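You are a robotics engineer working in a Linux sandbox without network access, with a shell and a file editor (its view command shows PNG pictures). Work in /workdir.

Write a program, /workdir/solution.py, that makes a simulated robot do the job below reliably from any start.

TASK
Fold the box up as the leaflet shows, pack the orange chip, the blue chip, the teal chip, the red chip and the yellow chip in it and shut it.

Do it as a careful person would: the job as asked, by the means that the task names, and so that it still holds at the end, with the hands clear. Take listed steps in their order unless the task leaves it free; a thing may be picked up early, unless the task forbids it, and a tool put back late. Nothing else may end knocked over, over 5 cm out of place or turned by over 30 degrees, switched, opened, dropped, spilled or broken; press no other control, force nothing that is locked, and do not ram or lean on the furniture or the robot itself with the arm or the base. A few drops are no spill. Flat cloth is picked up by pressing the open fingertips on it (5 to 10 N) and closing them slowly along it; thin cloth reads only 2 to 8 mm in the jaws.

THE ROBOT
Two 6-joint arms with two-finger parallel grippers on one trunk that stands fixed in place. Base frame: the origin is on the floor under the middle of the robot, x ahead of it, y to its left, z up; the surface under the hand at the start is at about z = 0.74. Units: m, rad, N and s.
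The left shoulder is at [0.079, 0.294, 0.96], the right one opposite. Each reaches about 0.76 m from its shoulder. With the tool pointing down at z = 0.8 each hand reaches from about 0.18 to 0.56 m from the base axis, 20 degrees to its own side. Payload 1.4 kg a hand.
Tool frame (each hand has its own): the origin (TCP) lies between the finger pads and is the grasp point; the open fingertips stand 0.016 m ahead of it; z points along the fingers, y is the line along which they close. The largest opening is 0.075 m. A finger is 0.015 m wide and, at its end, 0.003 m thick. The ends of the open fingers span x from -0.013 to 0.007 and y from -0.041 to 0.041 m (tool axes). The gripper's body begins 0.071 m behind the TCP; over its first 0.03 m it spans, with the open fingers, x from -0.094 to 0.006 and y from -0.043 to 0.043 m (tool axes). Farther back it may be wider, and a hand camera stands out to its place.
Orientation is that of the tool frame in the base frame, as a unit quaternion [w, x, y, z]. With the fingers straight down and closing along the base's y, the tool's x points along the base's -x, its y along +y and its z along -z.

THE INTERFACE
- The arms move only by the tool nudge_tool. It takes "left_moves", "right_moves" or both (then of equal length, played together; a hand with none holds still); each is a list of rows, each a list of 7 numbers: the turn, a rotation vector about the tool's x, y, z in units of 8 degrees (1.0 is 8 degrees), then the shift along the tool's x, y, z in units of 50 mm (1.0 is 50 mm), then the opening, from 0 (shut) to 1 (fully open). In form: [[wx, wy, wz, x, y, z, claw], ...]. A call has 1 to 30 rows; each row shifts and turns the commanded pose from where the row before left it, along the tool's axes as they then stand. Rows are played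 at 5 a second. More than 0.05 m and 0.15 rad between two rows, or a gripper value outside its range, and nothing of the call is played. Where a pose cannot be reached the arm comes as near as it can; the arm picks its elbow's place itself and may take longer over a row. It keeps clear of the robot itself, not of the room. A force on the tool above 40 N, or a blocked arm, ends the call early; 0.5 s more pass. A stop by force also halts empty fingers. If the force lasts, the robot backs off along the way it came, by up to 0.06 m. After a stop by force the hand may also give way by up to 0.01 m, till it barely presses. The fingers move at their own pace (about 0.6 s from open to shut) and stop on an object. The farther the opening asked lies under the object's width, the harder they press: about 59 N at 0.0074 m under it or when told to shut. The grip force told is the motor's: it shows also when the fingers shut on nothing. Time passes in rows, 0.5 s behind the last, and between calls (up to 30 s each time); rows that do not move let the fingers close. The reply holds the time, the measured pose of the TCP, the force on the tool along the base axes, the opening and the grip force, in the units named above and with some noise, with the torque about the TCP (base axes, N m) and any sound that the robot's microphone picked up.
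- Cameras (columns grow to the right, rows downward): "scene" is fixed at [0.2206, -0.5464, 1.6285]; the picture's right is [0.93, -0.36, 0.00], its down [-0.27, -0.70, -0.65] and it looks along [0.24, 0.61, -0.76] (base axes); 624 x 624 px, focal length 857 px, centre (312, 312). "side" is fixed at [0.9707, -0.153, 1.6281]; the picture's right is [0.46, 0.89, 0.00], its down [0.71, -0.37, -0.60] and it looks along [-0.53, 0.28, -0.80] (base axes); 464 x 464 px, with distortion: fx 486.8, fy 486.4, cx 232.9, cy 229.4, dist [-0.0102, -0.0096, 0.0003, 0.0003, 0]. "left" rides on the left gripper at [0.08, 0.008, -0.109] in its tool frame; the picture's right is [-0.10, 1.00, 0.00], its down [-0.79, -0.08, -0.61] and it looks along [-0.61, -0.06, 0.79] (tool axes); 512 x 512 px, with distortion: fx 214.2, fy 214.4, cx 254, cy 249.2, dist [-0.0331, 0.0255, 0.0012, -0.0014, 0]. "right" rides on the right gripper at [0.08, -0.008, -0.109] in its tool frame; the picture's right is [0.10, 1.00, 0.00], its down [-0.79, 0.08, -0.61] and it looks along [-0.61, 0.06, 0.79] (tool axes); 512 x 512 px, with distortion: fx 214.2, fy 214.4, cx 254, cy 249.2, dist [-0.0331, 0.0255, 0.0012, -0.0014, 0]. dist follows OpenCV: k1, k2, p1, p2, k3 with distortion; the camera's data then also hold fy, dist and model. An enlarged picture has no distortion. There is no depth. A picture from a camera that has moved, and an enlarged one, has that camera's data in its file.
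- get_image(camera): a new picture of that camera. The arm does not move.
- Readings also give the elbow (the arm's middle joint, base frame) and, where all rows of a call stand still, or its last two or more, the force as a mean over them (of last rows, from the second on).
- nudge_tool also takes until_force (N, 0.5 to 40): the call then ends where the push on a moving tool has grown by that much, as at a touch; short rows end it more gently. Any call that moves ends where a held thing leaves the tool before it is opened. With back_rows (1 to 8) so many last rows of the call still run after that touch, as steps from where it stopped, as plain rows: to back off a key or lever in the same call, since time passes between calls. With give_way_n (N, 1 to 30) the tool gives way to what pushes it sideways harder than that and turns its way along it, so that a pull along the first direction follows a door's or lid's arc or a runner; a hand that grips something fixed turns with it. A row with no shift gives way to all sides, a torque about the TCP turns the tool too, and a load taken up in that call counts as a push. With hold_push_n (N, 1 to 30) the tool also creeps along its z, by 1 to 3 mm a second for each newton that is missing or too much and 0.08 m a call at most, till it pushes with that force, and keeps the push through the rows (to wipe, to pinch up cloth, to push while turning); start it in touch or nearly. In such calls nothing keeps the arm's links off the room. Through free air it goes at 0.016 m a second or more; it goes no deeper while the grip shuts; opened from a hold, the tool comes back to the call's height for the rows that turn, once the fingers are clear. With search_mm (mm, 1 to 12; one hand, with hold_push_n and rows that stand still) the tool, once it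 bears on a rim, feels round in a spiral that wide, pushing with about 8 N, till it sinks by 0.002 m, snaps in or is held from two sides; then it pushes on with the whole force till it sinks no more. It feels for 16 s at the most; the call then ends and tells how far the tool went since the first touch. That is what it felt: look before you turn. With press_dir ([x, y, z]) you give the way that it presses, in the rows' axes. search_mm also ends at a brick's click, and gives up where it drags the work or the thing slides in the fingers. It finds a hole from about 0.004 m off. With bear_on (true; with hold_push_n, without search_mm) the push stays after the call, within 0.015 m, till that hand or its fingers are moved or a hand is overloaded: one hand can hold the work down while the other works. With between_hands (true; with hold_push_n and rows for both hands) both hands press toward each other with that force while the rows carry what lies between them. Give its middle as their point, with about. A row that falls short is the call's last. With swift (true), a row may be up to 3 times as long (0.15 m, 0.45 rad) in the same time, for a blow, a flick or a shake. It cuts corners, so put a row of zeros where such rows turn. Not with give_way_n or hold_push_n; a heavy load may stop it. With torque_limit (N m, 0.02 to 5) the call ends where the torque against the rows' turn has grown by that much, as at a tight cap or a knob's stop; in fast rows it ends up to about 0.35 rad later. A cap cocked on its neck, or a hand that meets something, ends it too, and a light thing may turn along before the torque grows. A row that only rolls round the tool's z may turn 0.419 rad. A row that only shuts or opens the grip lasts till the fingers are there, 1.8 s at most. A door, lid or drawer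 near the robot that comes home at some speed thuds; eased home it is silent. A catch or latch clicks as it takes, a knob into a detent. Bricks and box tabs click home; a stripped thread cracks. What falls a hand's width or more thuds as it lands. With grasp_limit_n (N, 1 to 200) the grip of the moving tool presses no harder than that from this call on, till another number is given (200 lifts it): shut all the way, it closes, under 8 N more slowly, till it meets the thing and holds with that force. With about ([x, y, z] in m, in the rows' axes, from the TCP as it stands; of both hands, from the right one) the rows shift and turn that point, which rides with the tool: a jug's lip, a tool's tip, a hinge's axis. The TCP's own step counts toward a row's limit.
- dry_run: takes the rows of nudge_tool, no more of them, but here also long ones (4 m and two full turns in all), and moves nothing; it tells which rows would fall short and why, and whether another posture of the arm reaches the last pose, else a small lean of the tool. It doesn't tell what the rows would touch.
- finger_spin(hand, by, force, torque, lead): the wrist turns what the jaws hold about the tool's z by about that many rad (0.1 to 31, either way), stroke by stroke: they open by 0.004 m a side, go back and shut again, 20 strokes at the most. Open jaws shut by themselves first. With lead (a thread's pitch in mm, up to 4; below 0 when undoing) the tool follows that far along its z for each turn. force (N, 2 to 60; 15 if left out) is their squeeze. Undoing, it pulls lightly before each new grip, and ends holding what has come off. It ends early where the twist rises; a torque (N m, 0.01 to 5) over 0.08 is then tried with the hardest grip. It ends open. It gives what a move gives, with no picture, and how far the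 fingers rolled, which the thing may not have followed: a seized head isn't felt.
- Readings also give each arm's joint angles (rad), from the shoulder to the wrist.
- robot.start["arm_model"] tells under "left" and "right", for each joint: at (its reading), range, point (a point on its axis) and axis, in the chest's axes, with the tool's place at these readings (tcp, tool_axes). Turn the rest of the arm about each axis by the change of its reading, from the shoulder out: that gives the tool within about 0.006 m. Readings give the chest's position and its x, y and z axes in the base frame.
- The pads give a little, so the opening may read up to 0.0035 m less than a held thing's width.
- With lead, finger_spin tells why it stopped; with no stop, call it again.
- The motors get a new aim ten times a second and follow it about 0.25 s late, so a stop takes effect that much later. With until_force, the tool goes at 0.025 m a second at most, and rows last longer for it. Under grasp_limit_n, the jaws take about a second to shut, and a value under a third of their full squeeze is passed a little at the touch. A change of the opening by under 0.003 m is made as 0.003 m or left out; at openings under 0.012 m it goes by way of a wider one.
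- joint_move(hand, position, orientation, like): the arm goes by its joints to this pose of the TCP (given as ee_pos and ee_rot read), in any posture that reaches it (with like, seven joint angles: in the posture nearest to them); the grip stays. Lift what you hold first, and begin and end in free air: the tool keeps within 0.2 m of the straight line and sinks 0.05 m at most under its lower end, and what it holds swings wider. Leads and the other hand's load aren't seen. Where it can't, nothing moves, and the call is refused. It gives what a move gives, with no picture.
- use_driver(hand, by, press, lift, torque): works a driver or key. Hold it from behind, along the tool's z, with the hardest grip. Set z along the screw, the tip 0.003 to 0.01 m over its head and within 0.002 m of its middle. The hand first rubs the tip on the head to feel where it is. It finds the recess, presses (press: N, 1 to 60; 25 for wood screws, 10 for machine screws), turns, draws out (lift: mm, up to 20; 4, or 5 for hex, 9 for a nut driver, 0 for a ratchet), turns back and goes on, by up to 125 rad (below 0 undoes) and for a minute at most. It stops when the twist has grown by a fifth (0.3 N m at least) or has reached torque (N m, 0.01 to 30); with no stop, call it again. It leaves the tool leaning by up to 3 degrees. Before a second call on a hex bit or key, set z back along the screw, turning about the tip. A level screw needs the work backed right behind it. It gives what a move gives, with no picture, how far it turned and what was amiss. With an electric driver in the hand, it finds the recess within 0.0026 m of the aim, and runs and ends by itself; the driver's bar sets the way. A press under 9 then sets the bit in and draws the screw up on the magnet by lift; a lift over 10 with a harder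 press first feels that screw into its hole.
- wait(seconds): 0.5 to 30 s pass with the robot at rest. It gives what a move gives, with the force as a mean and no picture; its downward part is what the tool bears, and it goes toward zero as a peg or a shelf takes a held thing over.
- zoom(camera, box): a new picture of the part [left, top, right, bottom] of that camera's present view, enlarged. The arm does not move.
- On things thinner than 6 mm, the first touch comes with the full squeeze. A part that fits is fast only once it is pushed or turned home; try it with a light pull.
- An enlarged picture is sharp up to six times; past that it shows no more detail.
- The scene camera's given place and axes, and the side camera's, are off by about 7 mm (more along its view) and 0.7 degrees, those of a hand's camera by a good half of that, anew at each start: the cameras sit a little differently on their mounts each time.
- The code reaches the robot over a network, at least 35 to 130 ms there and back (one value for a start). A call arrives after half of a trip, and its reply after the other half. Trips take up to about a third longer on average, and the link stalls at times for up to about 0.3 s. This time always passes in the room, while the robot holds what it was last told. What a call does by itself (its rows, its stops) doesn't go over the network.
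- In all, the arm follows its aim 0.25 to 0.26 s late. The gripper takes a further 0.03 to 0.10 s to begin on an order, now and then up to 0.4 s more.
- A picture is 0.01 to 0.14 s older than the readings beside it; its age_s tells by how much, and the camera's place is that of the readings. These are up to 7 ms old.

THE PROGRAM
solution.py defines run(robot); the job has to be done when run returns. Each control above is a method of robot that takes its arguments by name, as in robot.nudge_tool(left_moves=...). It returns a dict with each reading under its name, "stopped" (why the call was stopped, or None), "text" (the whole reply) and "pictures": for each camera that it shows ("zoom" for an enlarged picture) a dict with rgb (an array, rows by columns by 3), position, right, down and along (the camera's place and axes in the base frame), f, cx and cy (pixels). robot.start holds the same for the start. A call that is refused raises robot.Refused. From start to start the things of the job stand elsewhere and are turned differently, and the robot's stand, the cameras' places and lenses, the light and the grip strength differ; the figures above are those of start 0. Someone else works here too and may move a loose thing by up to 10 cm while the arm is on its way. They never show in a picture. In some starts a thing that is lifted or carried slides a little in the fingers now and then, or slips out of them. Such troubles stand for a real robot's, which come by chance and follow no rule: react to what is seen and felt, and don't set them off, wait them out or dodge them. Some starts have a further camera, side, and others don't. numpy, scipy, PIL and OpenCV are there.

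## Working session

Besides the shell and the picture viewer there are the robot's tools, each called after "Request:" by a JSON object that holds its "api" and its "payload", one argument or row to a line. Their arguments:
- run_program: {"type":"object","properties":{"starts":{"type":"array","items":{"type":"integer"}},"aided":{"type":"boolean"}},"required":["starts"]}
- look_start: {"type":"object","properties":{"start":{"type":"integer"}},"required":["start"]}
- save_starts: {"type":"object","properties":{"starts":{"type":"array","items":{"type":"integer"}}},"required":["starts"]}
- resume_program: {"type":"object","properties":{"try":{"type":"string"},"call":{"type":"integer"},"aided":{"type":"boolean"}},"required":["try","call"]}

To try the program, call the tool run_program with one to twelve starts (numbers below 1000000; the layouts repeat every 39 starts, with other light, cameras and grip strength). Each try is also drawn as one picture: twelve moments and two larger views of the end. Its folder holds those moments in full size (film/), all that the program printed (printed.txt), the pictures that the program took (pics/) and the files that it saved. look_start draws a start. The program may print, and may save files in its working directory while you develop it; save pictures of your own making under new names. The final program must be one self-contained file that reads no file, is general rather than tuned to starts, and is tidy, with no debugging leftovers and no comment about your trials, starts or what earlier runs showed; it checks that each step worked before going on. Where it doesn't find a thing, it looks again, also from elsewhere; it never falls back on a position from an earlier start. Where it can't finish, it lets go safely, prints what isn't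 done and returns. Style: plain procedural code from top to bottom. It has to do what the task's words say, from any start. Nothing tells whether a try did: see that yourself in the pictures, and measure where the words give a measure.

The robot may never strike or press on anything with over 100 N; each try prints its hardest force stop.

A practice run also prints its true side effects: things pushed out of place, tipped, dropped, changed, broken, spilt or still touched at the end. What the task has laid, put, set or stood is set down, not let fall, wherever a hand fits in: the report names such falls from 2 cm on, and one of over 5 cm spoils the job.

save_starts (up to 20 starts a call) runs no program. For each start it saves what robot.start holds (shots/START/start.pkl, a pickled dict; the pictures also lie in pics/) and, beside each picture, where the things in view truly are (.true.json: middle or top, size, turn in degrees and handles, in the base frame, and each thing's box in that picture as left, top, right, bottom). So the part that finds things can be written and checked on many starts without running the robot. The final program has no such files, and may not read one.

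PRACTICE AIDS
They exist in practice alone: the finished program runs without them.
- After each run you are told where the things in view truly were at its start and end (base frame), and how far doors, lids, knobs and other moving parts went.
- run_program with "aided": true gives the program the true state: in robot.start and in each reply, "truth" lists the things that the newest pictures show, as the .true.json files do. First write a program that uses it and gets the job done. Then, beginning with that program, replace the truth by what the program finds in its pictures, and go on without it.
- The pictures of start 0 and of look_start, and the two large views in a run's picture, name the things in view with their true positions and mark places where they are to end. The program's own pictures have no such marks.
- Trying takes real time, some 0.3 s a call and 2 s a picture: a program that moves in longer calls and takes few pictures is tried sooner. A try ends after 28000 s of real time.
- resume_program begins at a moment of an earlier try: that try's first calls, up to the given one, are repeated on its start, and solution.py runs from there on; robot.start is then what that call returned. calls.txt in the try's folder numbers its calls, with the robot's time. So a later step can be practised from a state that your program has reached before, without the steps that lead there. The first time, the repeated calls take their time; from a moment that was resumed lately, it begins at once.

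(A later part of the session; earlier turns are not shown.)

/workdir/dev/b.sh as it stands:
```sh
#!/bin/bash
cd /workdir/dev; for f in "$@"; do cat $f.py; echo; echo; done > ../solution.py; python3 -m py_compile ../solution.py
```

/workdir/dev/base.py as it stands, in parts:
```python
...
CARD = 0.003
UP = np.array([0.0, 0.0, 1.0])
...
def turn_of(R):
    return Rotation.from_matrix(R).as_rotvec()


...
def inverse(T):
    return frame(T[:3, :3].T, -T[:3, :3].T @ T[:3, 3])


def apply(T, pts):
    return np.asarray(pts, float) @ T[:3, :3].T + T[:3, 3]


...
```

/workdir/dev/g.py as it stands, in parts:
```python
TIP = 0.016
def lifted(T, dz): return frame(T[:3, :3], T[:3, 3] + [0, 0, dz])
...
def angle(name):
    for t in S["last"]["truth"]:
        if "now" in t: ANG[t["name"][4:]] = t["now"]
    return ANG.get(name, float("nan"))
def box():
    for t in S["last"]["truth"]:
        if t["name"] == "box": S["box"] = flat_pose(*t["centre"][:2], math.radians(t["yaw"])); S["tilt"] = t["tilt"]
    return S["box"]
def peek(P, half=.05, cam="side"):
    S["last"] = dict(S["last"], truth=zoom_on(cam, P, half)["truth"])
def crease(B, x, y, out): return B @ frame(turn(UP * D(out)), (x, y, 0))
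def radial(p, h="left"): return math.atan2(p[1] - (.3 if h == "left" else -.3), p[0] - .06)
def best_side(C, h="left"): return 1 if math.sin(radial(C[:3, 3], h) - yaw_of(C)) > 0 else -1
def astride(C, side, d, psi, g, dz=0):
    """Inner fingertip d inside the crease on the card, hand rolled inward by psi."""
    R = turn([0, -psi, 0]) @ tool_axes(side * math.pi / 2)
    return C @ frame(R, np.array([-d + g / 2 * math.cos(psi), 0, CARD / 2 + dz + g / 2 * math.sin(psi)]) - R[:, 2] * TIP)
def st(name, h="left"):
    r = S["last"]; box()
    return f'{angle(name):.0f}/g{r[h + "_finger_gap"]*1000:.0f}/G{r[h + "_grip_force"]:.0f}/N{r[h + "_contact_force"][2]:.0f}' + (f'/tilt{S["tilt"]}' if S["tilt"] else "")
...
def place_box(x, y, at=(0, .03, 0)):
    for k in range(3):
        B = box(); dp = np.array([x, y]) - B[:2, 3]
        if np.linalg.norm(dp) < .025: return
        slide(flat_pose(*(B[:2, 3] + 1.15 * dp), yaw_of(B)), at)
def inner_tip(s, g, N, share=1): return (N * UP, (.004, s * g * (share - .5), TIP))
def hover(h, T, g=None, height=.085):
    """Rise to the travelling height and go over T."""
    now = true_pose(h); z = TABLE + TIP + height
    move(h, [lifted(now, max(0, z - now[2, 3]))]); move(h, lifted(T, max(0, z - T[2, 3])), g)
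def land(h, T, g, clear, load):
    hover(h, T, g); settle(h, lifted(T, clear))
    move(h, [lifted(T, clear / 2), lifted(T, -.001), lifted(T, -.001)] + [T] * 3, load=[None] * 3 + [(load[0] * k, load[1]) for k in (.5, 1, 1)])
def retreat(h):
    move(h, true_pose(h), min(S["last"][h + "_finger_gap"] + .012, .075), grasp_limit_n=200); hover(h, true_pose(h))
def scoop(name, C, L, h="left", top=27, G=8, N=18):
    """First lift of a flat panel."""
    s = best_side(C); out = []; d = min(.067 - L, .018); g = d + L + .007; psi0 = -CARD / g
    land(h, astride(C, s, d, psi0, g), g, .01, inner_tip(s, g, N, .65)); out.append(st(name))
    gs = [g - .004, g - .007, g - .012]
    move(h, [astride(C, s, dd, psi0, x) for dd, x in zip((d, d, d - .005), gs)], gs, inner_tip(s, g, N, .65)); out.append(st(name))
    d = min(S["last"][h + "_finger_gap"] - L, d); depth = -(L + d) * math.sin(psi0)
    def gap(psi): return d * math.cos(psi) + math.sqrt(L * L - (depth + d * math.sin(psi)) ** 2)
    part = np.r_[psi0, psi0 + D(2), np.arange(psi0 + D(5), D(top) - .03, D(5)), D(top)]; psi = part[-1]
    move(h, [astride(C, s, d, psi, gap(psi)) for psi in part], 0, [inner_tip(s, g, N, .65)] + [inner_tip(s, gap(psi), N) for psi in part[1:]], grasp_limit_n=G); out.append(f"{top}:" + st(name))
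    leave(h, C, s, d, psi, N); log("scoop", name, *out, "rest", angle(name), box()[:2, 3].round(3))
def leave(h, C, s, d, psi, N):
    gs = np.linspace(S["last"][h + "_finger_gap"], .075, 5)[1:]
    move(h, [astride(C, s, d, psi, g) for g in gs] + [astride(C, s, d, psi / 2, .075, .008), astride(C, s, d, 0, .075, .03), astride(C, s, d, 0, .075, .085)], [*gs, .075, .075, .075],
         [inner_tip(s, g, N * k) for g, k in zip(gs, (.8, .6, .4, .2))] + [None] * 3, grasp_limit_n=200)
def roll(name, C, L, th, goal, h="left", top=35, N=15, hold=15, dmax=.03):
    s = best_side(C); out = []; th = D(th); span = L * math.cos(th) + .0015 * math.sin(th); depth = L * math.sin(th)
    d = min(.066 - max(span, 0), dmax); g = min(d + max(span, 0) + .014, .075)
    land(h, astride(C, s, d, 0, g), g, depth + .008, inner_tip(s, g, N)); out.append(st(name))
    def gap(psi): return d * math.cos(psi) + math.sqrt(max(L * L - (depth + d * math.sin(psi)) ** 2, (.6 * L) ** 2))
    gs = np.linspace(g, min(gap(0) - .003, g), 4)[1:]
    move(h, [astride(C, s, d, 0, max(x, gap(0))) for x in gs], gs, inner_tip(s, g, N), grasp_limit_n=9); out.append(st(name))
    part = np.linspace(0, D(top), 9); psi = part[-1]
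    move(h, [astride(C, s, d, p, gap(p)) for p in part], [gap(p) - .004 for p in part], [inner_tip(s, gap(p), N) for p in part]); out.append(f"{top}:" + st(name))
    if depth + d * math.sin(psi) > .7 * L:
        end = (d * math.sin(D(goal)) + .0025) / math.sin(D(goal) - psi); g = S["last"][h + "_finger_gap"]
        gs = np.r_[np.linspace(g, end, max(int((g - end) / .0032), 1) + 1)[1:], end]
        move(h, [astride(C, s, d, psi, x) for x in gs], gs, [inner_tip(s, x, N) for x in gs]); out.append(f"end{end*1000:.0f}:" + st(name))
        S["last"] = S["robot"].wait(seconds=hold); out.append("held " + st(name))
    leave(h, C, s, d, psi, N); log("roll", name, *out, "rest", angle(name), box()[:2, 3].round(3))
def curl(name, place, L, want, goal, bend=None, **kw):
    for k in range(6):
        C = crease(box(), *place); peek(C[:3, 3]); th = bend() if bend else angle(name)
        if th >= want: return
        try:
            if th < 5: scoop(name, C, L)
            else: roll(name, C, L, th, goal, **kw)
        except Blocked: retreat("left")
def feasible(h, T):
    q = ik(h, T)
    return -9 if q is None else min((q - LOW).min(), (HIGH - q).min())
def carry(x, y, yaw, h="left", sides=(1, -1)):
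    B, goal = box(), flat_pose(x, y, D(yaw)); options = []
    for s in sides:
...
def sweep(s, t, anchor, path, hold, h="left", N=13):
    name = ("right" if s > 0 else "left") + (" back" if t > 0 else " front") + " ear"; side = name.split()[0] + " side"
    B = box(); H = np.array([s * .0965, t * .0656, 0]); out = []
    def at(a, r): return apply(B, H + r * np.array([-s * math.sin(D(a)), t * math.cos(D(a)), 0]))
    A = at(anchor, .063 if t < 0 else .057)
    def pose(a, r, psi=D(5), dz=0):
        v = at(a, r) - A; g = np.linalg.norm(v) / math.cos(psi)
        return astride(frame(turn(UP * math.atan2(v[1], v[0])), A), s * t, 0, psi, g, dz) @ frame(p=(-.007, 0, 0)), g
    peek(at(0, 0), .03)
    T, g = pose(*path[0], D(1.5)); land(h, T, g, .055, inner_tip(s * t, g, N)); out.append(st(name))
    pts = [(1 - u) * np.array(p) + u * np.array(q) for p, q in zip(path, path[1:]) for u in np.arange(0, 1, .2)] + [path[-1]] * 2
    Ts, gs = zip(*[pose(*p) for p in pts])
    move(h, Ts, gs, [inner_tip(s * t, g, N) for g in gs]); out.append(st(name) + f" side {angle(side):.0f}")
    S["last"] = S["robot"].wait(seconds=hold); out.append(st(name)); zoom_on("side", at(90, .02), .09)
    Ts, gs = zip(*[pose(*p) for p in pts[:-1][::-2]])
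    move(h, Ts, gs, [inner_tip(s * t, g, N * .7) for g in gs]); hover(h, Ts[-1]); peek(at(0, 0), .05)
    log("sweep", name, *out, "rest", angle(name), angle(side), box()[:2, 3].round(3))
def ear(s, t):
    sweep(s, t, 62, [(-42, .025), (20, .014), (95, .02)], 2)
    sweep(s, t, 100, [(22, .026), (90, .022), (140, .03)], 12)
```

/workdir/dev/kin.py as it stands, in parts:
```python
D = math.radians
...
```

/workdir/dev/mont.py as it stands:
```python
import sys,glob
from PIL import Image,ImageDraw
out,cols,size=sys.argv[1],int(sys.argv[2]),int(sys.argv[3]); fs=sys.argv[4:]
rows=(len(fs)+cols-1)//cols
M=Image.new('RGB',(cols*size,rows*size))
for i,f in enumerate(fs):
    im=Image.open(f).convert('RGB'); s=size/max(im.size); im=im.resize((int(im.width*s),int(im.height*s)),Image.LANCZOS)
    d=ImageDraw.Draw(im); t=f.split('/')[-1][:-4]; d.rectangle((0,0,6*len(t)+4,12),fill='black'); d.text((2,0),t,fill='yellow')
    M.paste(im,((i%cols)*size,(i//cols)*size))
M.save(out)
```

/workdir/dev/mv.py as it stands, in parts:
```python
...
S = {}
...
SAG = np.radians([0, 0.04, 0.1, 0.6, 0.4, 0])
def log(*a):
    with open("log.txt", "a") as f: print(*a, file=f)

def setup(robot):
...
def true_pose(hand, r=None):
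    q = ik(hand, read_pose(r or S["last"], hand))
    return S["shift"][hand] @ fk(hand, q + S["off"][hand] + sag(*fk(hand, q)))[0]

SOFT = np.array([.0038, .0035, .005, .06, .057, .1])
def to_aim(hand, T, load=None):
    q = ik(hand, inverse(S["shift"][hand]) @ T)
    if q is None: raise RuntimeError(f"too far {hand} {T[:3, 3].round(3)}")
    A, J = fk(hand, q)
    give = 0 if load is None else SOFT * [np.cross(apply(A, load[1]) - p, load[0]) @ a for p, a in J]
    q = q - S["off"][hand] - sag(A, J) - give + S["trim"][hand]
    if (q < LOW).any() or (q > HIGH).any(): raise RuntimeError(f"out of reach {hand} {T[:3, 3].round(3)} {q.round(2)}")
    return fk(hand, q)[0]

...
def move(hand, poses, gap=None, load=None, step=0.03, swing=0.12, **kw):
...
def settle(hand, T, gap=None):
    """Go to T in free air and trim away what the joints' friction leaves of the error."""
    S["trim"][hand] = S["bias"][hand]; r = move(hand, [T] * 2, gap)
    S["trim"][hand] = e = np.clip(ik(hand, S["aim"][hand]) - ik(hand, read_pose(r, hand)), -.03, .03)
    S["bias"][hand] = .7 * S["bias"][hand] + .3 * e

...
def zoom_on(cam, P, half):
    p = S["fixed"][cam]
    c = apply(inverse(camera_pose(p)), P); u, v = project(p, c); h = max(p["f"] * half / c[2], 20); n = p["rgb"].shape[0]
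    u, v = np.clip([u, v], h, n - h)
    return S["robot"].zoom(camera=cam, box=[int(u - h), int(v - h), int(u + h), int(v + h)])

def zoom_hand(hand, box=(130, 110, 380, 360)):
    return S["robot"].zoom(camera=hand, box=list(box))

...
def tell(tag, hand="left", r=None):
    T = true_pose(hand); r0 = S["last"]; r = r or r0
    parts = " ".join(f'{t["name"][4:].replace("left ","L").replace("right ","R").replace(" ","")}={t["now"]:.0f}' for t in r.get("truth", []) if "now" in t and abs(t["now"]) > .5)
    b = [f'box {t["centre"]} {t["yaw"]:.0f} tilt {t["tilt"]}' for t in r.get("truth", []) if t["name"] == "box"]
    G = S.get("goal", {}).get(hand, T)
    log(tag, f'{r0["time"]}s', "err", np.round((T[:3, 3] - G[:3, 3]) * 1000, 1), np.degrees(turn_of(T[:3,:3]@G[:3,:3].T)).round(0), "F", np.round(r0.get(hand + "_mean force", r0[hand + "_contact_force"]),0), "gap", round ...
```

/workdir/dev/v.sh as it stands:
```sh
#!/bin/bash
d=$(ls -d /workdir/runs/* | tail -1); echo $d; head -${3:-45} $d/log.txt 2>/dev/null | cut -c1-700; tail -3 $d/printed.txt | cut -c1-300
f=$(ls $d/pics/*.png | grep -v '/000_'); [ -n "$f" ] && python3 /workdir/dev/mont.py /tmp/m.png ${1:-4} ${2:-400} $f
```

View /tmp/m.png

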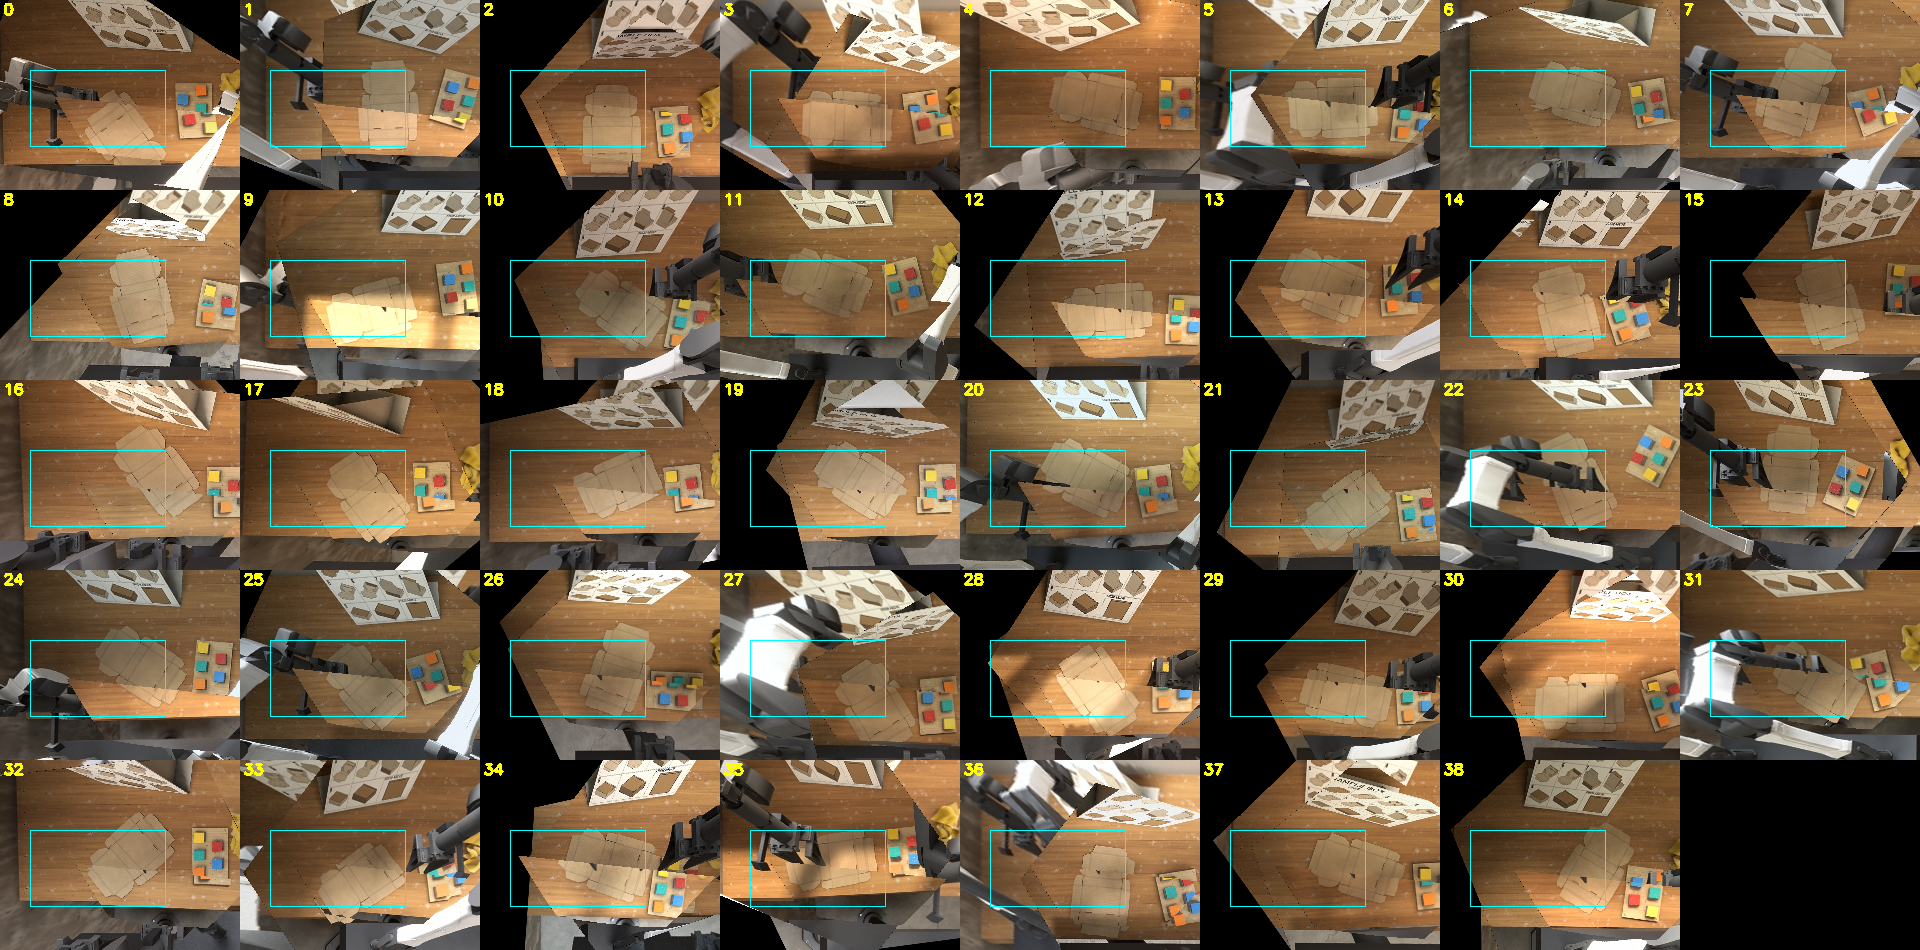

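```bash
cd /workdir/dev
python3 - <<'E'
s=open('g.py').read()
s=s.replace('''    move(h, [astride(C, s, d, p, gap(p)) for p in part], [gap(p) - .004 for p in part], [inner_tip(s, gap(p), N) for p in part]); out.append(f"{top}:" + st(name))
    if depth + d * math.sin(psi) > .7 * L:''','''    free = depth + d * math.sin(psi) > .66 * L
    move(h, [astride(C, s, d, p, gap(p)) for p in part], [gap(p) - .006 for p in part] if free else 0, [inner_tip(s, gap(p), N) for p in part]); out.append(f"{top}:" + st(name))
    if free:''')
s=s.replace('''            else: roll(name, C, L, th, goal, **kw)''','''            else: roll(name, C, L, th, goal, **kw); goal += 10 * (th > 55)''')
open('g.py','w').write(s)
E
cat > e5.py <<'E'
def run(robot):
    setup(robot); box()
    place_box(.345, .25); curl("right side", (.0965, 0, 0), .045, 72, 148)
    carry(.375, .40, -45); curl("left side", (-.0965, 0, 180), .045, 72, 148)
    ear(1, 1); ear(-1, 1)
    carry(.40, .28, 22); ear(1, -1); ear(-1, -1)
    peek(box()[:3, 3], .15)
E
./b.sh base kin mv g e5
```

```text
(no output)
```

Request:
{"api": "run_program", "payload": {
  "starts": [12],
  "aided": true
}}

```text
start 12: the program ran to its end; ended at 411 s after 205 calls; force stops 1, the hardest at 40 N; side effects: none; picture: runs/037_start12/film.png
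truly, at the start (base frame, m): box middle [0.392, 0.09, 0.741], turned 3.0 degrees; orange chip middle [0.257, -0.189, 0.757], turned -89.0 degrees; box inside top [0.392, 0.092, 0.743], turned 3.0 degrees; blue chip middle [0.297, -0.281, 0.757], turned -94.0 degrees; teal chip middle [0.345, -0.193, 0.757], turned -92.0 degrees; red chip middle [0.385, -0.284, 0.757], turned -88.0 degrees; yellow chip middle [0.433, -0.196, 0.757], turned -95.0 degrees; chip board middle [0.343, -0.238, 0.744], turned -92.0 degrees; box left front ear middle [0.278, -0.011, 0.741], turned to -0.0 degrees (shut 90.0, open 0.0); box left side middle [0.273, 0.083, 0.741], turned to 0.0 degrees (shut 90.0, open 0.0); box front wall middle [0.397, -0.002, 0.741], turned to -0.0 degrees (shut 90.0, open 0.0); box wall top middle [0.398, -0.028, 0.741], turned to -0.0 degrees (shut 90.0, open 0.0); box inner wall middle [0.4, -0.053, 0.741], turned to 0.0 degrees (shut 90.0, open 0.0); box left back ear middle [0.268, 0.174, 0.741], turned to 0.0 degrees (shut 90.0, open 0.0); yellow cloth middle [0.461, -0.409, 0.757], its own corners [[0.449, -0.427, 0.754], [0.337, -0.405, 0.749], [0.501, -0.349, 0.741], [0.576, -0.455, 0.741]], 28% lying open; box back wall middle [0.386, 0.182, 0.741], turned to -0.0 degrees (shut 90.0, open 0.0)
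truly, at the end (base frame, m): box middle [0.386, 0.277, 0.741], turned 8.0 degrees; orange chip middle [0.257, -0.189, 0.757], turned -89.0 degrees; box inside top [0.386, 0.278, 0.743], turned 8.0 degrees; blue chip middle [0.297, -0.281, 0.757], turned -94.0 degrees; teal chip middle [0.345, -0.193, 0.757], turned -92.0 degrees; red chip middle [0.385, -0.284, 0.757], turned -88.0 degrees; yellow chip middle [0.433, -0.196, 0.757], turned -95.0 degrees; box left front ear middle [0.298, 0.17, 0.764], turned to 10.2 degrees (shut 90.0, open 0.0); box front wall middle [0.399, 0.186, 0.742], turned to 0.9 degrees (shut 90.0, open 0.0); box wall top middle [0.402, 0.16, 0.742], turned to 1.2 degrees (shut 90.0, open 0.0); box left side middle [0.281, 0.262, 0.762], turned to 65.3 degrees (shut 90.0, open 0.0); box inner wall middle [0.405, 0.135, 0.743], turned to -0.0 degrees (shut 90.0, open 0.0); box left back ear middle [0.295, 0.333, 0.772], turned to 85.3 degrees (shut 90.0, open 0.0); box right front ear middle [0.499, 0.197, 0.764], turned to 3.4 degrees (shut 90.0, open 0.0); box right side middle [0.488, 0.291, 0.763], turned to 74.0 degrees (shut 90.0, open 0.0); box back wall middle [0.374, 0.368, 0.741], turned to 0.0 degrees (shut 90.0, open 0.0)
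truly, parts that move: box left front ear turns from 90 (shut) to 0 (open) degrees: -0 at the start, -0 to 46.8 on the way, 10.2 at the end; box left side turns from 90 (shut) to 0 (open) degrees: 0 at the start, 0 to 122.8 on the way, 65.3 at the end; box front wall turns from 90 (shut) to 0 (open) degrees: -0 at the start, -0.2 to 1 on the way, 0.9 at the end; box wall top turns from 90 (shut) to 0 (open) degrees: -0 at the start, -0 to 1.2 on the way, 1.2 at the end; box inner wall turns from 90 (shut) to 0 (open) degrees: 0 at the start, 0 to 0 on the way, -0 at the end; box left back ear turns from 90 (shut) to 0 (open) degrees: 0 at the start, 0 to 143.6 on the way, 85.3 at the end; box back wall turns from 90 (shut) to 0 (open) degrees: -0 at the start, -0.2 to 1 on the way, 0 at the end; box right side turns from 90 (shut) to 0 (open) degrees: 0 at the start, 0 to 126.2 on the way, 74 at the end
```

```bash
cd /workdir; dev/v.sh 6 260
```

```text
/workdir/runs/037_start12
box [0.345 0.255] 6.000000000000001
scoop right side 0/g70/G0/N22 1/g59/G8/N23 27:4/g42/G0/N22 rest 3.5 [0.348 0.255]
   > stopped in row 3 (left hand): the force on the tool passed its limit at 40 N (the readings are from after the stop); the commanded pose is now the measured one
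roll right side 6/g74/G0/N18 8/g68/G11/N19 35:19/g42/G0/N8 rest 18.6 [0.344 0.256]
roll right side 19/g75/G0/N19 20/g70/G7/N20 35:74/g55/G4/N20 rest 33.7 [0.34  0.256]
roll right side 34/g74/G0/N18 37/g64/G9/N16 35:95/g45/G0/N12 end19:126/g18/G0/N8 held 126/g18/G1/N10 rest 74.7 [0.335 0.255]
carried 0.0025 [0.367 0.393] -44
scoop left side 0/g70/G0/N24 0/g60/G8/N23 27:37/g55/G4/N24 rest 12.6 [0.365 0.394]
roll left side 13/g75/G0/N15 13/g64/G5/N16 35:44/g41/G5/N10 rest 26.4 [0.375 0.387]
roll left side 26/g75/G0/N15 26/g63/G0/N15 35:82/g45/G4/N16 end17:71/g36/G9/N16 held 71/g36/G9/N16 rest 39.0 [0.383 0.378]
roll left side 39/g75/G0/N16 39/g62/G0/N15 35:94/g44/G0/N16 end20:122/g21/G0/N16 held 123/g21/G0/N16 rest 72.6 [0.382 0.379]
sweep right back ear -1/g68/G0/N14 2/g42/G2/N16 side 98 2/g42/G2/N15 rest 1.4 74.7 [0.366 0.399]
sweep right back ear 1/g58/G0/N15 1/g39/G0/N14 side 75 1/g39/G0/N15 rest 1.4 74.6 [0.366 0.398]
sweep left back ear 1/g67/G0/N15 120/g41/G0/N18 side 79 120/g41/G0/N18 rest 67.0 58.3 [0.366 0.398]
sweep left back ear 67/g57/G0/N14 144/g39/G0/N16 side 61 144/g39/G0/N15 rest 85.6 59.7 [0.366 0.398]
carried 0.0025 [0.387 0.287] 21
sweep right front ear -1/g74/G0/N14 7/g48/G2/N17 side 95 7/g48/G2/N16 rest 3.6 74.7 [0.363 0.281]
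sweep right front ear 4/g63/G0/N18 4/g45/G0/N16 side 75 4/g45/G0/N14 rest 3.6 74.6 [0.364 0.281]
sweep left front ear 0/g73/G0/N18 47/g47/G1/N20 side 92 47/g47/G1/N18 rest 24.1 72.8 [0.388 0.278]
sweep left front ear 5/g63/G0/N14 10/g45/G0/N16 side 65 10/g45/G0/N16 rest 10.2 65.3 [0.386 0.277]
```

```bash
cd /workdir; ls runs/037_start12/pics/*.png | wc -l; python3 dev/mont.py /tmp/m.png 4 400 $(ls runs/037_start12/pics/*.png | tail -24 | head -23 | awk 'NR%3==1')
```

```text
44
```

View /tmp/m.png

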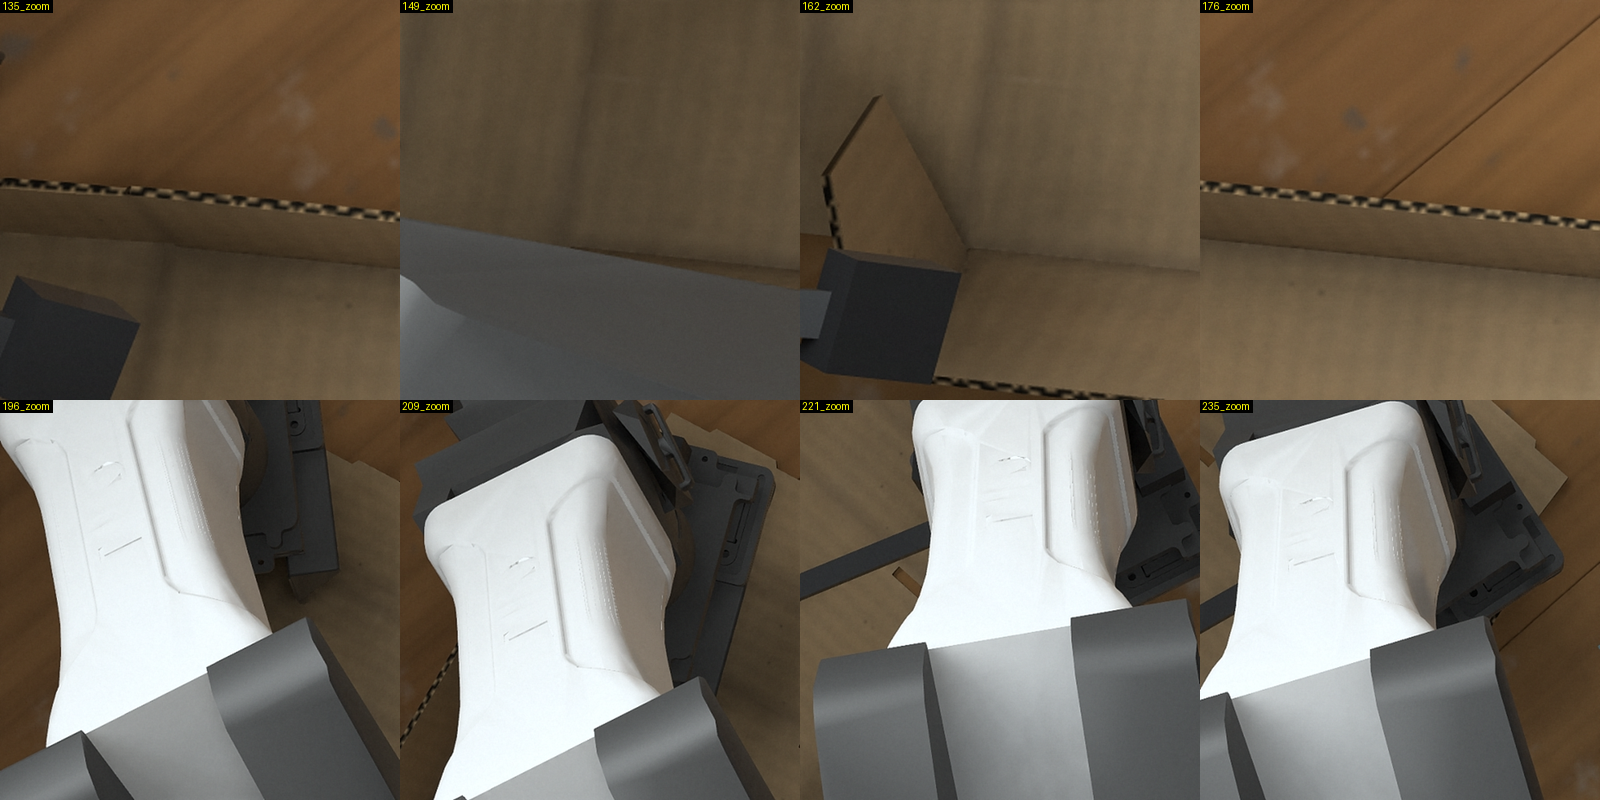

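```bash
cd /workdir; grep -n -E "wait|zoom" runs/037_start12/calls.txt | head -30 | tr '\n' ';'; wc -l runs/037_start12/calls.txt; ls runs/037_start12/pics/*.png | tr '\n' ' ' | sed 's#runs/037_start12/pics/##g'
```

```text
6:6 11.9 s zoom;14:14 30.1 s zoom;23:23 40.0 s zoom;31:31 57.8 s zoom;39:39 74.6 s zoom;47:47 102.5 s wait;49:49 105.7 s zoom;50:50 105.8 s zoom;51:51 106.0 s zoom;61:61 125.7 s zoom;69:69 143.3 s zoom;77:77 155.8 s zoom;85:85 182.3 s wait;87:87 185.5 s zoom;95:95 212.5 s wait;97:97 215.7 s zoom;98:98 215.9 s zoom;104:104 228.2 s wait;105:105 228.3 s zoom;109:109 232.9 s zoom;110:110 233.1 s zoom;116:116 255.1 s wait;117:117 255.2 s zoom;121:121 260.5 s zoom;122:122 260.6 s zoom;128:128 272.3 s wait;129:129 272.4 s zoom;133:133 276.9 s zoom;134:134 277.1 s zoom;140:140 299.3 s wait;205 runs/037_start12/calls.txt
000_left.png 000_right.png 000_scene.png 000_side.png 007_zoom.png 017_zoom.png 028_zoom.png 039_zoom.png 050_zoom.png 063_zoom.png 064_zoom.png 065_zoom.png 077_zoom.png 087_zoom.png 096_zoom.png 109_zoom.png 121_zoom.png 122_zoom.png 130_zoom.png 134_zoom.png 135_zoom.png 144_zoom.png 148_zoom.png 149_zoom.png 157_zoom.png 161_zoom.png 162_zoom.png 170_zoom.png 175_zoom.png 176_zoom.png 177_zoom.png 188_zoom.png 196_zoom.png 200_zoom.png 201_zoom.png 209_zoom.png 213_zoom.png 214_zoom.png 221_zoom.png 226_zoom.png 227_zoom.png 235_zoom.png 239_zoom.png 240_zoom.png 
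```

```bash
cd /workdir/dev; python3 - <<'E'
s=open('g.py').read()
s=s.replace('''def peek(P, half=.05, cam="side"):
    S["last"] = dict(S["last"], truth=zoom_on(cam, P, half)["truth"])''','''def peek(P, half=.05, cam="side"):
    S["last"] = dict(S["last"], truth=zoom_on(cam, P, half)["truth"])
def show(hand="left", box=(130, 90, 380, 340)):
    p = zoom_hand(hand, box); keep(p["pictures"]["zoom"]["rgb"]); S["last"] = dict(S["last"], truth=p["truth"])
def keep(rgb):
    S["shown"] = S.get("shown", 0) + 1; cv2.imwrite(f"s{S['shown']:02d}.png", rgb[..., ::-1])
def err(h="left"):
    T, G = true_pose(h), S["goal"][h]; d = inverse(G) @ T
    return f"e{apply(d, (0, 0, TIP)).round(4) * 1000 - (0, 0, 16)}{np.degrees(turn_of(d[:3, :3])).round(0)}".replace(". ", " ").replace("  ", " ")''')
s=s.replace('''land(h, T, g, .055, inner_tip(s * t, g, N)); out.append(st(name))''','''land(h, T, g, .055, inner_tip(s * t, g, N)); out.append(st(name) + err()); show()''')
s=s.replace('''out.append(st(name) + f" side {angle(side):.0f}")''','''out.append(st(name) + f" side {angle(side):.0f}" + err())''')
s=s.replace('''zoom_on("side", at(90, .02), .09)''','''show()''')
open('g.py','w').write(s)
E
sed -i 's#f=$(ls $d/pics/\*.png | grep -v ./000_.)#f=$(ls $d/s[0-9]*.png 2>/dev/null)#' v.sh; cat v.sh
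cat > e5.py <<'E'
def run(robot):
    setup(robot); box()
    sweep(1, 1, 62, [(-42, .025), (20, .014), (95, .02)], 2)
    sweep(-1, 1, 62, [(-42, .025), (20, .014), (95, .02)], 2)
E
./b.sh base kin mv g e5
```

```text
#!/bin/bash
d=$(ls -d /workdir/runs/* | tail -1); echo $d; head -${3:-45} $d/log.txt 2>/dev/null | cut -c1-700; tail -3 $d/printed.txt | cut -c1-300
f=$(ls $d/s[0-9]*.png 2>/dev/null); [ -n "$f" ] && python3 /workdir/dev/mont.py /tmp/m.png ${1:-4} ${2:-400} $f
```

Request:
{"api": "resume_program", "payload": {
  "try": "runs/037_start12",
  "call": 96,
  "aided": true
}}

```text
start 12: the program ran to its end; ended at 251 s after 28 calls; force stops 1, the hardest at 40 N; side effects: none; picture: runs/038_start12/film.png
truly, at the start (base frame, m): box middle [0.392, 0.09, 0.741], turned 3.0 degrees; orange chip middle [0.257, -0.189, 0.757], turned -89.0 degrees; box inside top [0.392, 0.092, 0.743], turned 3.0 degrees; blue chip middle [0.297, -0.281, 0.757], turned -94.0 degrees; teal chip middle [0.345, -0.193, 0.757], turned -92.0 degrees; red chip middle [0.385, -0.284, 0.757], turned -88.0 degrees; yellow chip middle [0.433, -0.196, 0.757], turned -95.0 degrees; chip board middle [0.343, -0.238, 0.744], turned -92.0 degrees; box left front ear middle [0.278, -0.011, 0.741], turned to -0.0 degrees (shut 90.0, open 0.0); box left side middle [0.273, 0.083, 0.741], turned to 0.0 degrees (shut 90.0, open 0.0); box front wall middle [0.397, -0.002, 0.741], turned to -0.0 degrees (shut 90.0, open 0.0); box wall top middle [0.398, -0.028, 0.741], turned to -0.0 degrees (shut 90.0, open 0.0); box inner wall middle [0.4, -0.053, 0.741], turned to 0.0 degrees (shut 90.0, open 0.0); box left back ear middle [0.268, 0.174, 0.741], turned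 to 0.0 degrees (shut 90.0, open 0.0); yellow cloth middle [0.461, -0.409, 0.757], its own corners [[0.449, -0.427, 0.754], [0.337, -0.405, 0.749], [0.501, -0.349, 0.741], [0.576, -0.455, 0.741]], 28% lying open; box back wall middle [0.386, 0.182, 0.741], turned to -0.0 degrees (shut 90.0, open 0.0)
truly, at the end (base frame, m): box middle [0.368, 0.402, 0.742], turned -49.0 degrees; orange chip middle [0.257, -0.189, 0.757], turned -89.0 degrees; box inside top [0.369, 0.404, 0.743], turned -49.0 degrees; blue chip middle [0.297, -0.281, 0.757], turned -94.0 degrees; teal chip middle [0.345, -0.193, 0.757], turned -92.0 degrees; red chip middle [0.385, -0.284, 0.757], turned -88.0 degrees; yellow chip middle [0.433, -0.196, 0.757], turned -95.0 degrees; box left back ear middle [0.368, 0.517, 0.772], turned to 66.7 degrees (shut 90.0, open 0.0); box left side middle [0.297, 0.483, 0.762], turned to 62.6 degrees (shut 90.0, open 0.0); box back wall middle [0.437, 0.463, 0.742], turned to -0.0 degrees (shut 90.0, open 0.0); box left lid wing middle [0.432, 0.604, 0.742], turned to 0.5 degrees (shut 90.0, open 0.0); box lid middle [0.502, 0.52, 0.742], turned to 0.2 degrees (shut 90.0, open 0.0); box right back ear middle [0.503, 0.386, 0.763], turned to 1.4 degrees (shut 90.0, open 0.0); box left front ear middle [0.226, 0.421, 0.762], turned to 0.2 degrees (shut 90.0, open 0.0); box lid flap middle [0.563, 0.574, 0.742], turned to 0.0 degrees (shut 90.0, open 0.0); chip board middle [0.343, -0.238, 0.744], turned -92.0 degrees
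truly, parts that move: box left front ear turns from 90 (shut) to 0 (open) degrees: -0 at the start, -0 to 0.3 on the way, 0.2 at the end; box left side turns from 90 (shut) to 0 (open) degrees: 0 at the start, 0 to 122.8 on the way, 62.6 at the end; box front wall turns from 90 (shut) to 0 (open) degrees: -0 at the start, -0 to 0.5 on the way, 0.1 at the end; box wall top turns from 90 (shut) to 0 (open) degrees: -0 at the start, -0 to -0 on the way, -0 at the end; box inner wall turns from 90 (shut) to 0 (open) degrees: 0 at the start, 0 to 0 on the way, -0 at the end; box left back ear turns from 90 (shut) to 0 (open) degrees: 0 at the start, 0 to 120.4 on the way, 66.7 at the end; box back wall turns from 90 (shut) to 0 (open) degrees: -0 at the start, -0 to 1 on the way, -0 at the end; box right side turns from 90 (shut) to 0 (open) degrees: 0 at the start, 0 to 126.2 on the way, 74.7 at the end
```

```bash
cd /workdir; dev/v.sh 4 400
```

```text
/workdir/runs/038_start12
sweep right back ear -1/g68/G0/N14e[ 2.7 -3.8 3.3][ 1 1 -1.] 1/g41/G0/N14 side 96e[-2.2 -2.9 3.7][ 1 -1 -4.] 1/g41/G1/N15 rest 1.4 74.7 [0.368 0.402]
sweep left back ear 1/g68/G0/N16e[0.1 1.7 3.3][-1 0 -0.] 120/g42/G0/N17 side 79e[-1.9 0.5 3.3][-0 -0 2.] 119/g42/G0/N16 rest 66.7 62.6 [0.368 0.402]
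```

View /tmp/m.png

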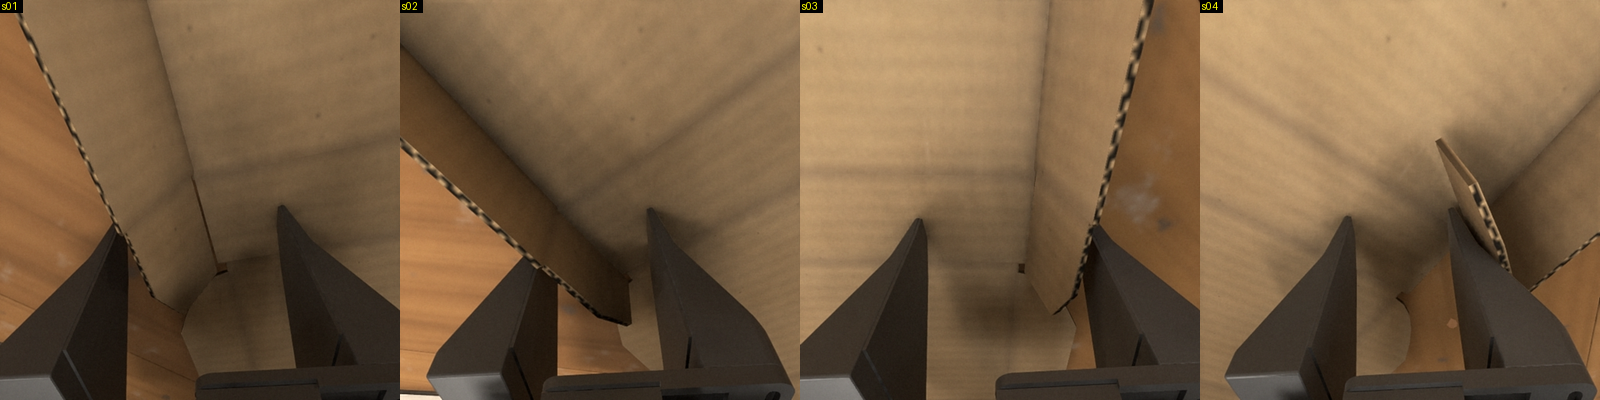

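```bash
cd /workdir/dev; python3 - <<'E'
s=open('mv.py').read()
s=s.replace("give = 0 if load is None else SOFT * [","give = 0 if load is None else (SOFT + SAG) * [")
open('mv.py','w').write(s)
s=open('g.py').read()
a=s.index('def scoop('); b=s.index('def feasible(')
s=s[:a]+'''def leave(h, C, s, d, psi, N):
    gs = np.linspace(S["last"][h + "_finger_gap"], .075, 5)[1:]
    move(h, [astride(C, s, d, psi, g) for g in gs] + [astride(C, s, d, psi / 2, .075, .008), astride(C, s, d, 0, .075, .03), astride(C, s, d, 0, .075, .085)], [*gs, .075, .075, .075],
         [inner_tip(s, g, N * k) for g, k in zip(gs, (.8, .6, .4, .2))] + [None] * 3, grasp_limit_n=200)
def roll(name, C, L, th, goal, h="left", N=15, G=7, hold=15, dmax=.03, thick=.0025, tall=0, top=35):
    s = best_side(C); out = []; th = D(th); span = max(L * math.cos(th), 0) + .0015 * math.sin(th); height = L * math.sin(th); low = height < .006
    d = min(.066 - span, .018 if height < .002 else dmax); g = min(d + span + (.007 if low else .014), .075); psi0 = -CARD / g
    share = .55 if low else .8; both = inner_tip(s, g, N, share)
    land(h, astride(C, s, d, psi0, g), g, max(height, tall) + .01, both); out.append(st(name))
    gs = np.linspace(g, d + span - (.005 if low else .003), 4)[1:]
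    move(h, [astride(C, s, d - max(d + span - x, 0) * low, psi0, x) for x in gs], gs, both, **({} if low else dict(grasp_limit_n=G))); out.append(st(name))
    d = np.clip(S["last"][h + "_finger_gap"] - span, d - .006, d); depth = height - (span + d) * math.sin(psi0)
    def gap(psi): return d * math.cos(psi) + math.sqrt(max(L * L - (depth + d * math.sin(psi)) ** 2, (.6 * L) ** 2))
    psi = D(27 if height < .002 else top); part = np.r_[psi0, np.linspace(psi0 + D(3), psi, 6)]
    free = depth + d * math.sin(psi) > .7 * L
    move(h, [astride(C, s, d, p, gap(p)) for p in part], [gap(p) - .006 for p in part] if free else 0, [both] + [inner_tip(s, gap(p), N) for p in part[1:]], grasp_limit_n=G); out.append("rolled " + st(name))
    if free:
        a = D(goal) - psi; g = S["last"][h + "_finger_gap"]
        end = min(g, (d * math.sin(D(goal)) + thick) / math.sin(a) if a > math.pi / 2 else d * math.cos(psi) + L * math.cos(a))
        gs = np.r_[np.linspace(g, end, max(int((g - end) / .0032), 1) + 1)[1:], end]
        move(h, [astride(C, s, d, psi, x) for x in gs], gs, [inner_tip(s, x, N) for x in gs], grasp_limit_n=G + 3); out.append(f"d{d*1000:.0f} end{end*1000:.0f}:" + st(name))
        S["last"] = S["robot"].wait(seconds=hold); out.append("held " + st(name))
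    leave(h, C, s, d, psi, N); log("roll", name, *out, "rest", angle(name), box()[:2, 3].round(3))
    return free
def curl(name, place, L, want, goal, bend=None, **kw):
    for k in range(7):
        C = crease(box(), *place); peek(C[:3, 3]); th = bend() if bend else angle(name)
        if th >= want: return
        try:
            if roll(name, C, L, th, goal, **kw) and th > 55: goal += 8
        except Blocked: retreat("left")
'''+s[b:]
s=s.replace("A = at(anchor, .063 if t < 0 else .057)","A = at(anchor, .066 if t < 0 else .060)")
s=s.replace('''[inner_tip(s * t, g, N * .7) for g in gs]); hover''','''[inner_tip(s * t, g, N * .7) for g in gs]); out.append(f"back {angle(name):.0f} {angle(side):.0f}"); hover''')
s=s.replace('''out.append(st(name) + err()); show()''','''out.append(st(name) + err())''').replace('N=13):','N=11):')
s=s.replace('''    sweep(s, t, 62, [(-42, .025), (20, .014), (95, .02)], 2)
    sweep(s, t, 100, [(22, .026), (90, .022), (140, .03)], 12)''','''    sweep(s, t, 56, [(-33, .032), (15, .025), (80, .022)], 2)
    sweep(s, t, 98, [(20, .028), (90, .024), (140, .03)], 12)''')
s+='''
def wrap_wall(h="left"):
    C = crease(box(), 0, -.069, -90); peek(C[:3, 3]); s = best_side(C); f0, a0 = angle("front wall"), angle("wall top") + angle("inner wall")
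    def way(a): return np.array([math.cos(D(a)), math.sin(D(a))])
    def state(f, a, psi, drift, spare):
        end = .0452 * way(f); pivot = end + .0067 * way((f + a) / 2)
        tip = pivot + .033 * way(a) + .0015 * way(a - 90); u = way(psi)
        g = max((end - tip) @ u, (pivot - tip) @ u) + .0015 + spare
        return astride(C, s, drift - tip[0], D(psi), g, tip[1] - CARD / 2), g
    keys = [(f0, f0 + a0, -24, 0, .012), (f0, 172, -24, 0, .008), (f0 + 4, 180, -20, .002, 0), (75, 208, -4, .008, 0), (88, 245, 0, .012, 0), (90, 270, 0, .012, 0)]
    T, g = state(*keys[0]); hover(h, T, g, .11); settle(h, lifted(T, .01)); show()
    for p, q in zip(keys, keys[1:]):
        Ts, gs = zip(*[state(*(np.array(p) * (1 - u) + np.array(q) * u)) for u in np.linspace(0, 1, 6)[1:]])
        move(h, Ts, gs, (3 * UP, (0, 0, TIP))); show(); tell(f"wrap {q}")
    move(h, [Ts[-1]] * 3, 0, (3 * UP, (0, 0, TIP)), grasp_limit_n=30); tell("squeeze")
    move(h, [lifted(Ts[-1], -.004)] * 3, 0, (5 * UP, (0, 0, TIP))); tell("down"); show()
    move(h, [Ts[-1]] * 2, .05, grasp_limit_n=200); hover(h, Ts[-1]); show(); tell("free")
'''
open('g.py','w').write(s)
E
cat > e5.py <<'E'
def chord(): return (angle("wall top") + angle("inner wall")) * .93
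def run(robot):
    setup(robot); box()
    place_box(.345, .25); curl("right side", (.0965, 0, 0), .045, 72, 148)
    carry(.375, .40, -45); curl("left side", (-.0965, 0, 180), .045, 72, 148)
    ear(1, 1); ear(-1, 1)
    carry(.40, .28, 22); ear(1, -1); ear(-1, -1)
    curl("inner wall", (0, -.1142, -90), .0483, 75, 165, chord, thick=.009, top=40)
    log("top", angle("wall top"))
    curl("front wall", (0, -.069, -90), .0485, 56, 98, lambda: angle("front wall") + 6, tall=.065)
    peek(box()[:3, 3], .15)
E
./b.sh base kin mv g e5
```

```text
(no output)
```

Request:
{"api": "run_program", "payload": {
  "starts": [12],
  "aided": true
}}

```text
start 12: the program ran to its end; ended at 618 s after 304 calls; force stops 0; side effects: none; picture: runs/039_start12/film.png
truly, at the start (base frame, m): box middle [0.392, 0.09, 0.741], turned 3.0 degrees; orange chip middle [0.257, -0.189, 0.757], turned -89.0 degrees; box inside top [0.392, 0.092, 0.743], turned 3.0 degrees; blue chip middle [0.297, -0.281, 0.757], turned -94.0 degrees; teal chip middle [0.345, -0.193, 0.757], turned -92.0 degrees; red chip middle [0.385, -0.284, 0.757], turned -88.0 degrees; yellow chip middle [0.433, -0.196, 0.757], turned -95.0 degrees; chip board middle [0.343, -0.238, 0.744], turned -92.0 degrees; box left front ear middle [0.278, -0.011, 0.741], turned to -0.0 degrees (shut 90.0, open 0.0); box left side middle [0.273, 0.083, 0.741], turned to 0.0 degrees (shut 90.0, open 0.0); box front wall middle [0.397, -0.002, 0.741], turned to -0.0 degrees (shut 90.0, open 0.0); box wall top middle [0.398, -0.028, 0.741], turned to -0.0 degrees (shut 90.0, open 0.0); box inner wall middle [0.4, -0.053, 0.741], turned to 0.0 degrees (shut 90.0, open 0.0); box left back ear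 middle [0.268, 0.174, 0.741], turned to 0.0 degrees (shut 90.0, open 0.0); yellow cloth middle [0.461, -0.409, 0.757], its own corners [[0.449, -0.427, 0.754], [0.337, -0.405, 0.749], [0.501, -0.349, 0.741], [0.576, -0.455, 0.741]], 28% lying open; box back wall middle [0.386, 0.182, 0.741], turned to -0.0 degrees (shut 90.0, open 0.0)
truly, at the end (base frame, m): box middle [0.369, 0.328, 0.742], turned 20.0 degrees; orange chip middle [0.257, -0.189, 0.757], turned -89.0 degrees; box inside top [0.368, 0.33, 0.743], turned 20.0 degrees; blue chip middle [0.297, -0.281, 0.757], turned -94.0 degrees; teal chip middle [0.345, -0.193, 0.757], turned -92.0 degrees; red chip middle [0.385, -0.284, 0.757], turned -88.0 degrees; yellow chip middle [0.433, -0.196, 0.757], turned -95.0 degrees; box front wall middle [0.4, 0.242, 0.742], turned to 0.0 degrees (shut 90.0, open 0.0); box wall top middle [0.408, 0.218, 0.743], turned to 18.5 degrees (shut 90.0, open 0.0); box inner wall middle [0.416, 0.195, 0.751], turned to 0.3 degrees (shut 90.0, open 0.0); box left front ear middle [0.315, 0.237, 0.775], turned to 85.5 degrees (shut 90.0, open 0.0); box right front ear middle [0.509, 0.279, 0.753], turned to -0.8 degrees (shut 90.0, open 0.0); box left side middle [0.268, 0.292, 0.762], turned to 62.7 degrees (shut 90.0, open 0.0); box right side middle [0.477, 0.367, 0.753], turned to 31.8 degrees (shut 90.0, open 0.0); box left back ear middle [0.266, 0.364, 0.773], turned to 85.1 degrees (shut 90.0, open 0.0); box right back ear middle [0.441, 0.427, 0.775], turned to 83.4 degrees (shut 90.0, open 0.0)
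truly, parts that move: box left front ear turns from 90 (shut) to 0 (open) degrees: -0 at the start, -0 to 145.4 on the way, 85.5 at the end; box left side turns from 90 (shut) to 0 (open) degrees: 0 at the start, 0 to 123.5 on the way, 62.7 at the end; box front wall turns from 90 (shut) to 0 (open) degrees: -0 at the start, -2.3 to 1 on the way, 0 at the end; box wall top turns from 90 (shut) to 0 (open) degrees: -0 at the start, -0.2 to 129.1 on the way, 18.5 at the end; box inner wall turns from 90 (shut) to 0 (open) degrees: 0 at the start, -3 to 15 on the way, 0.3 at the end; box left back ear turns from 90 (shut) to 0 (open) degrees: 0 at the start, 0 to 144.8 on the way, 85.1 at the end; box back wall turns from 90 (shut) to 0 (open) degrees: -0 at the start, -0.4 to 0.4 on the way, -0 at the end; box right side turns from 90 (shut) to 0 (open) degrees: 0 at the start, 0 to 136.1 on the way, 31.8 at the end
```

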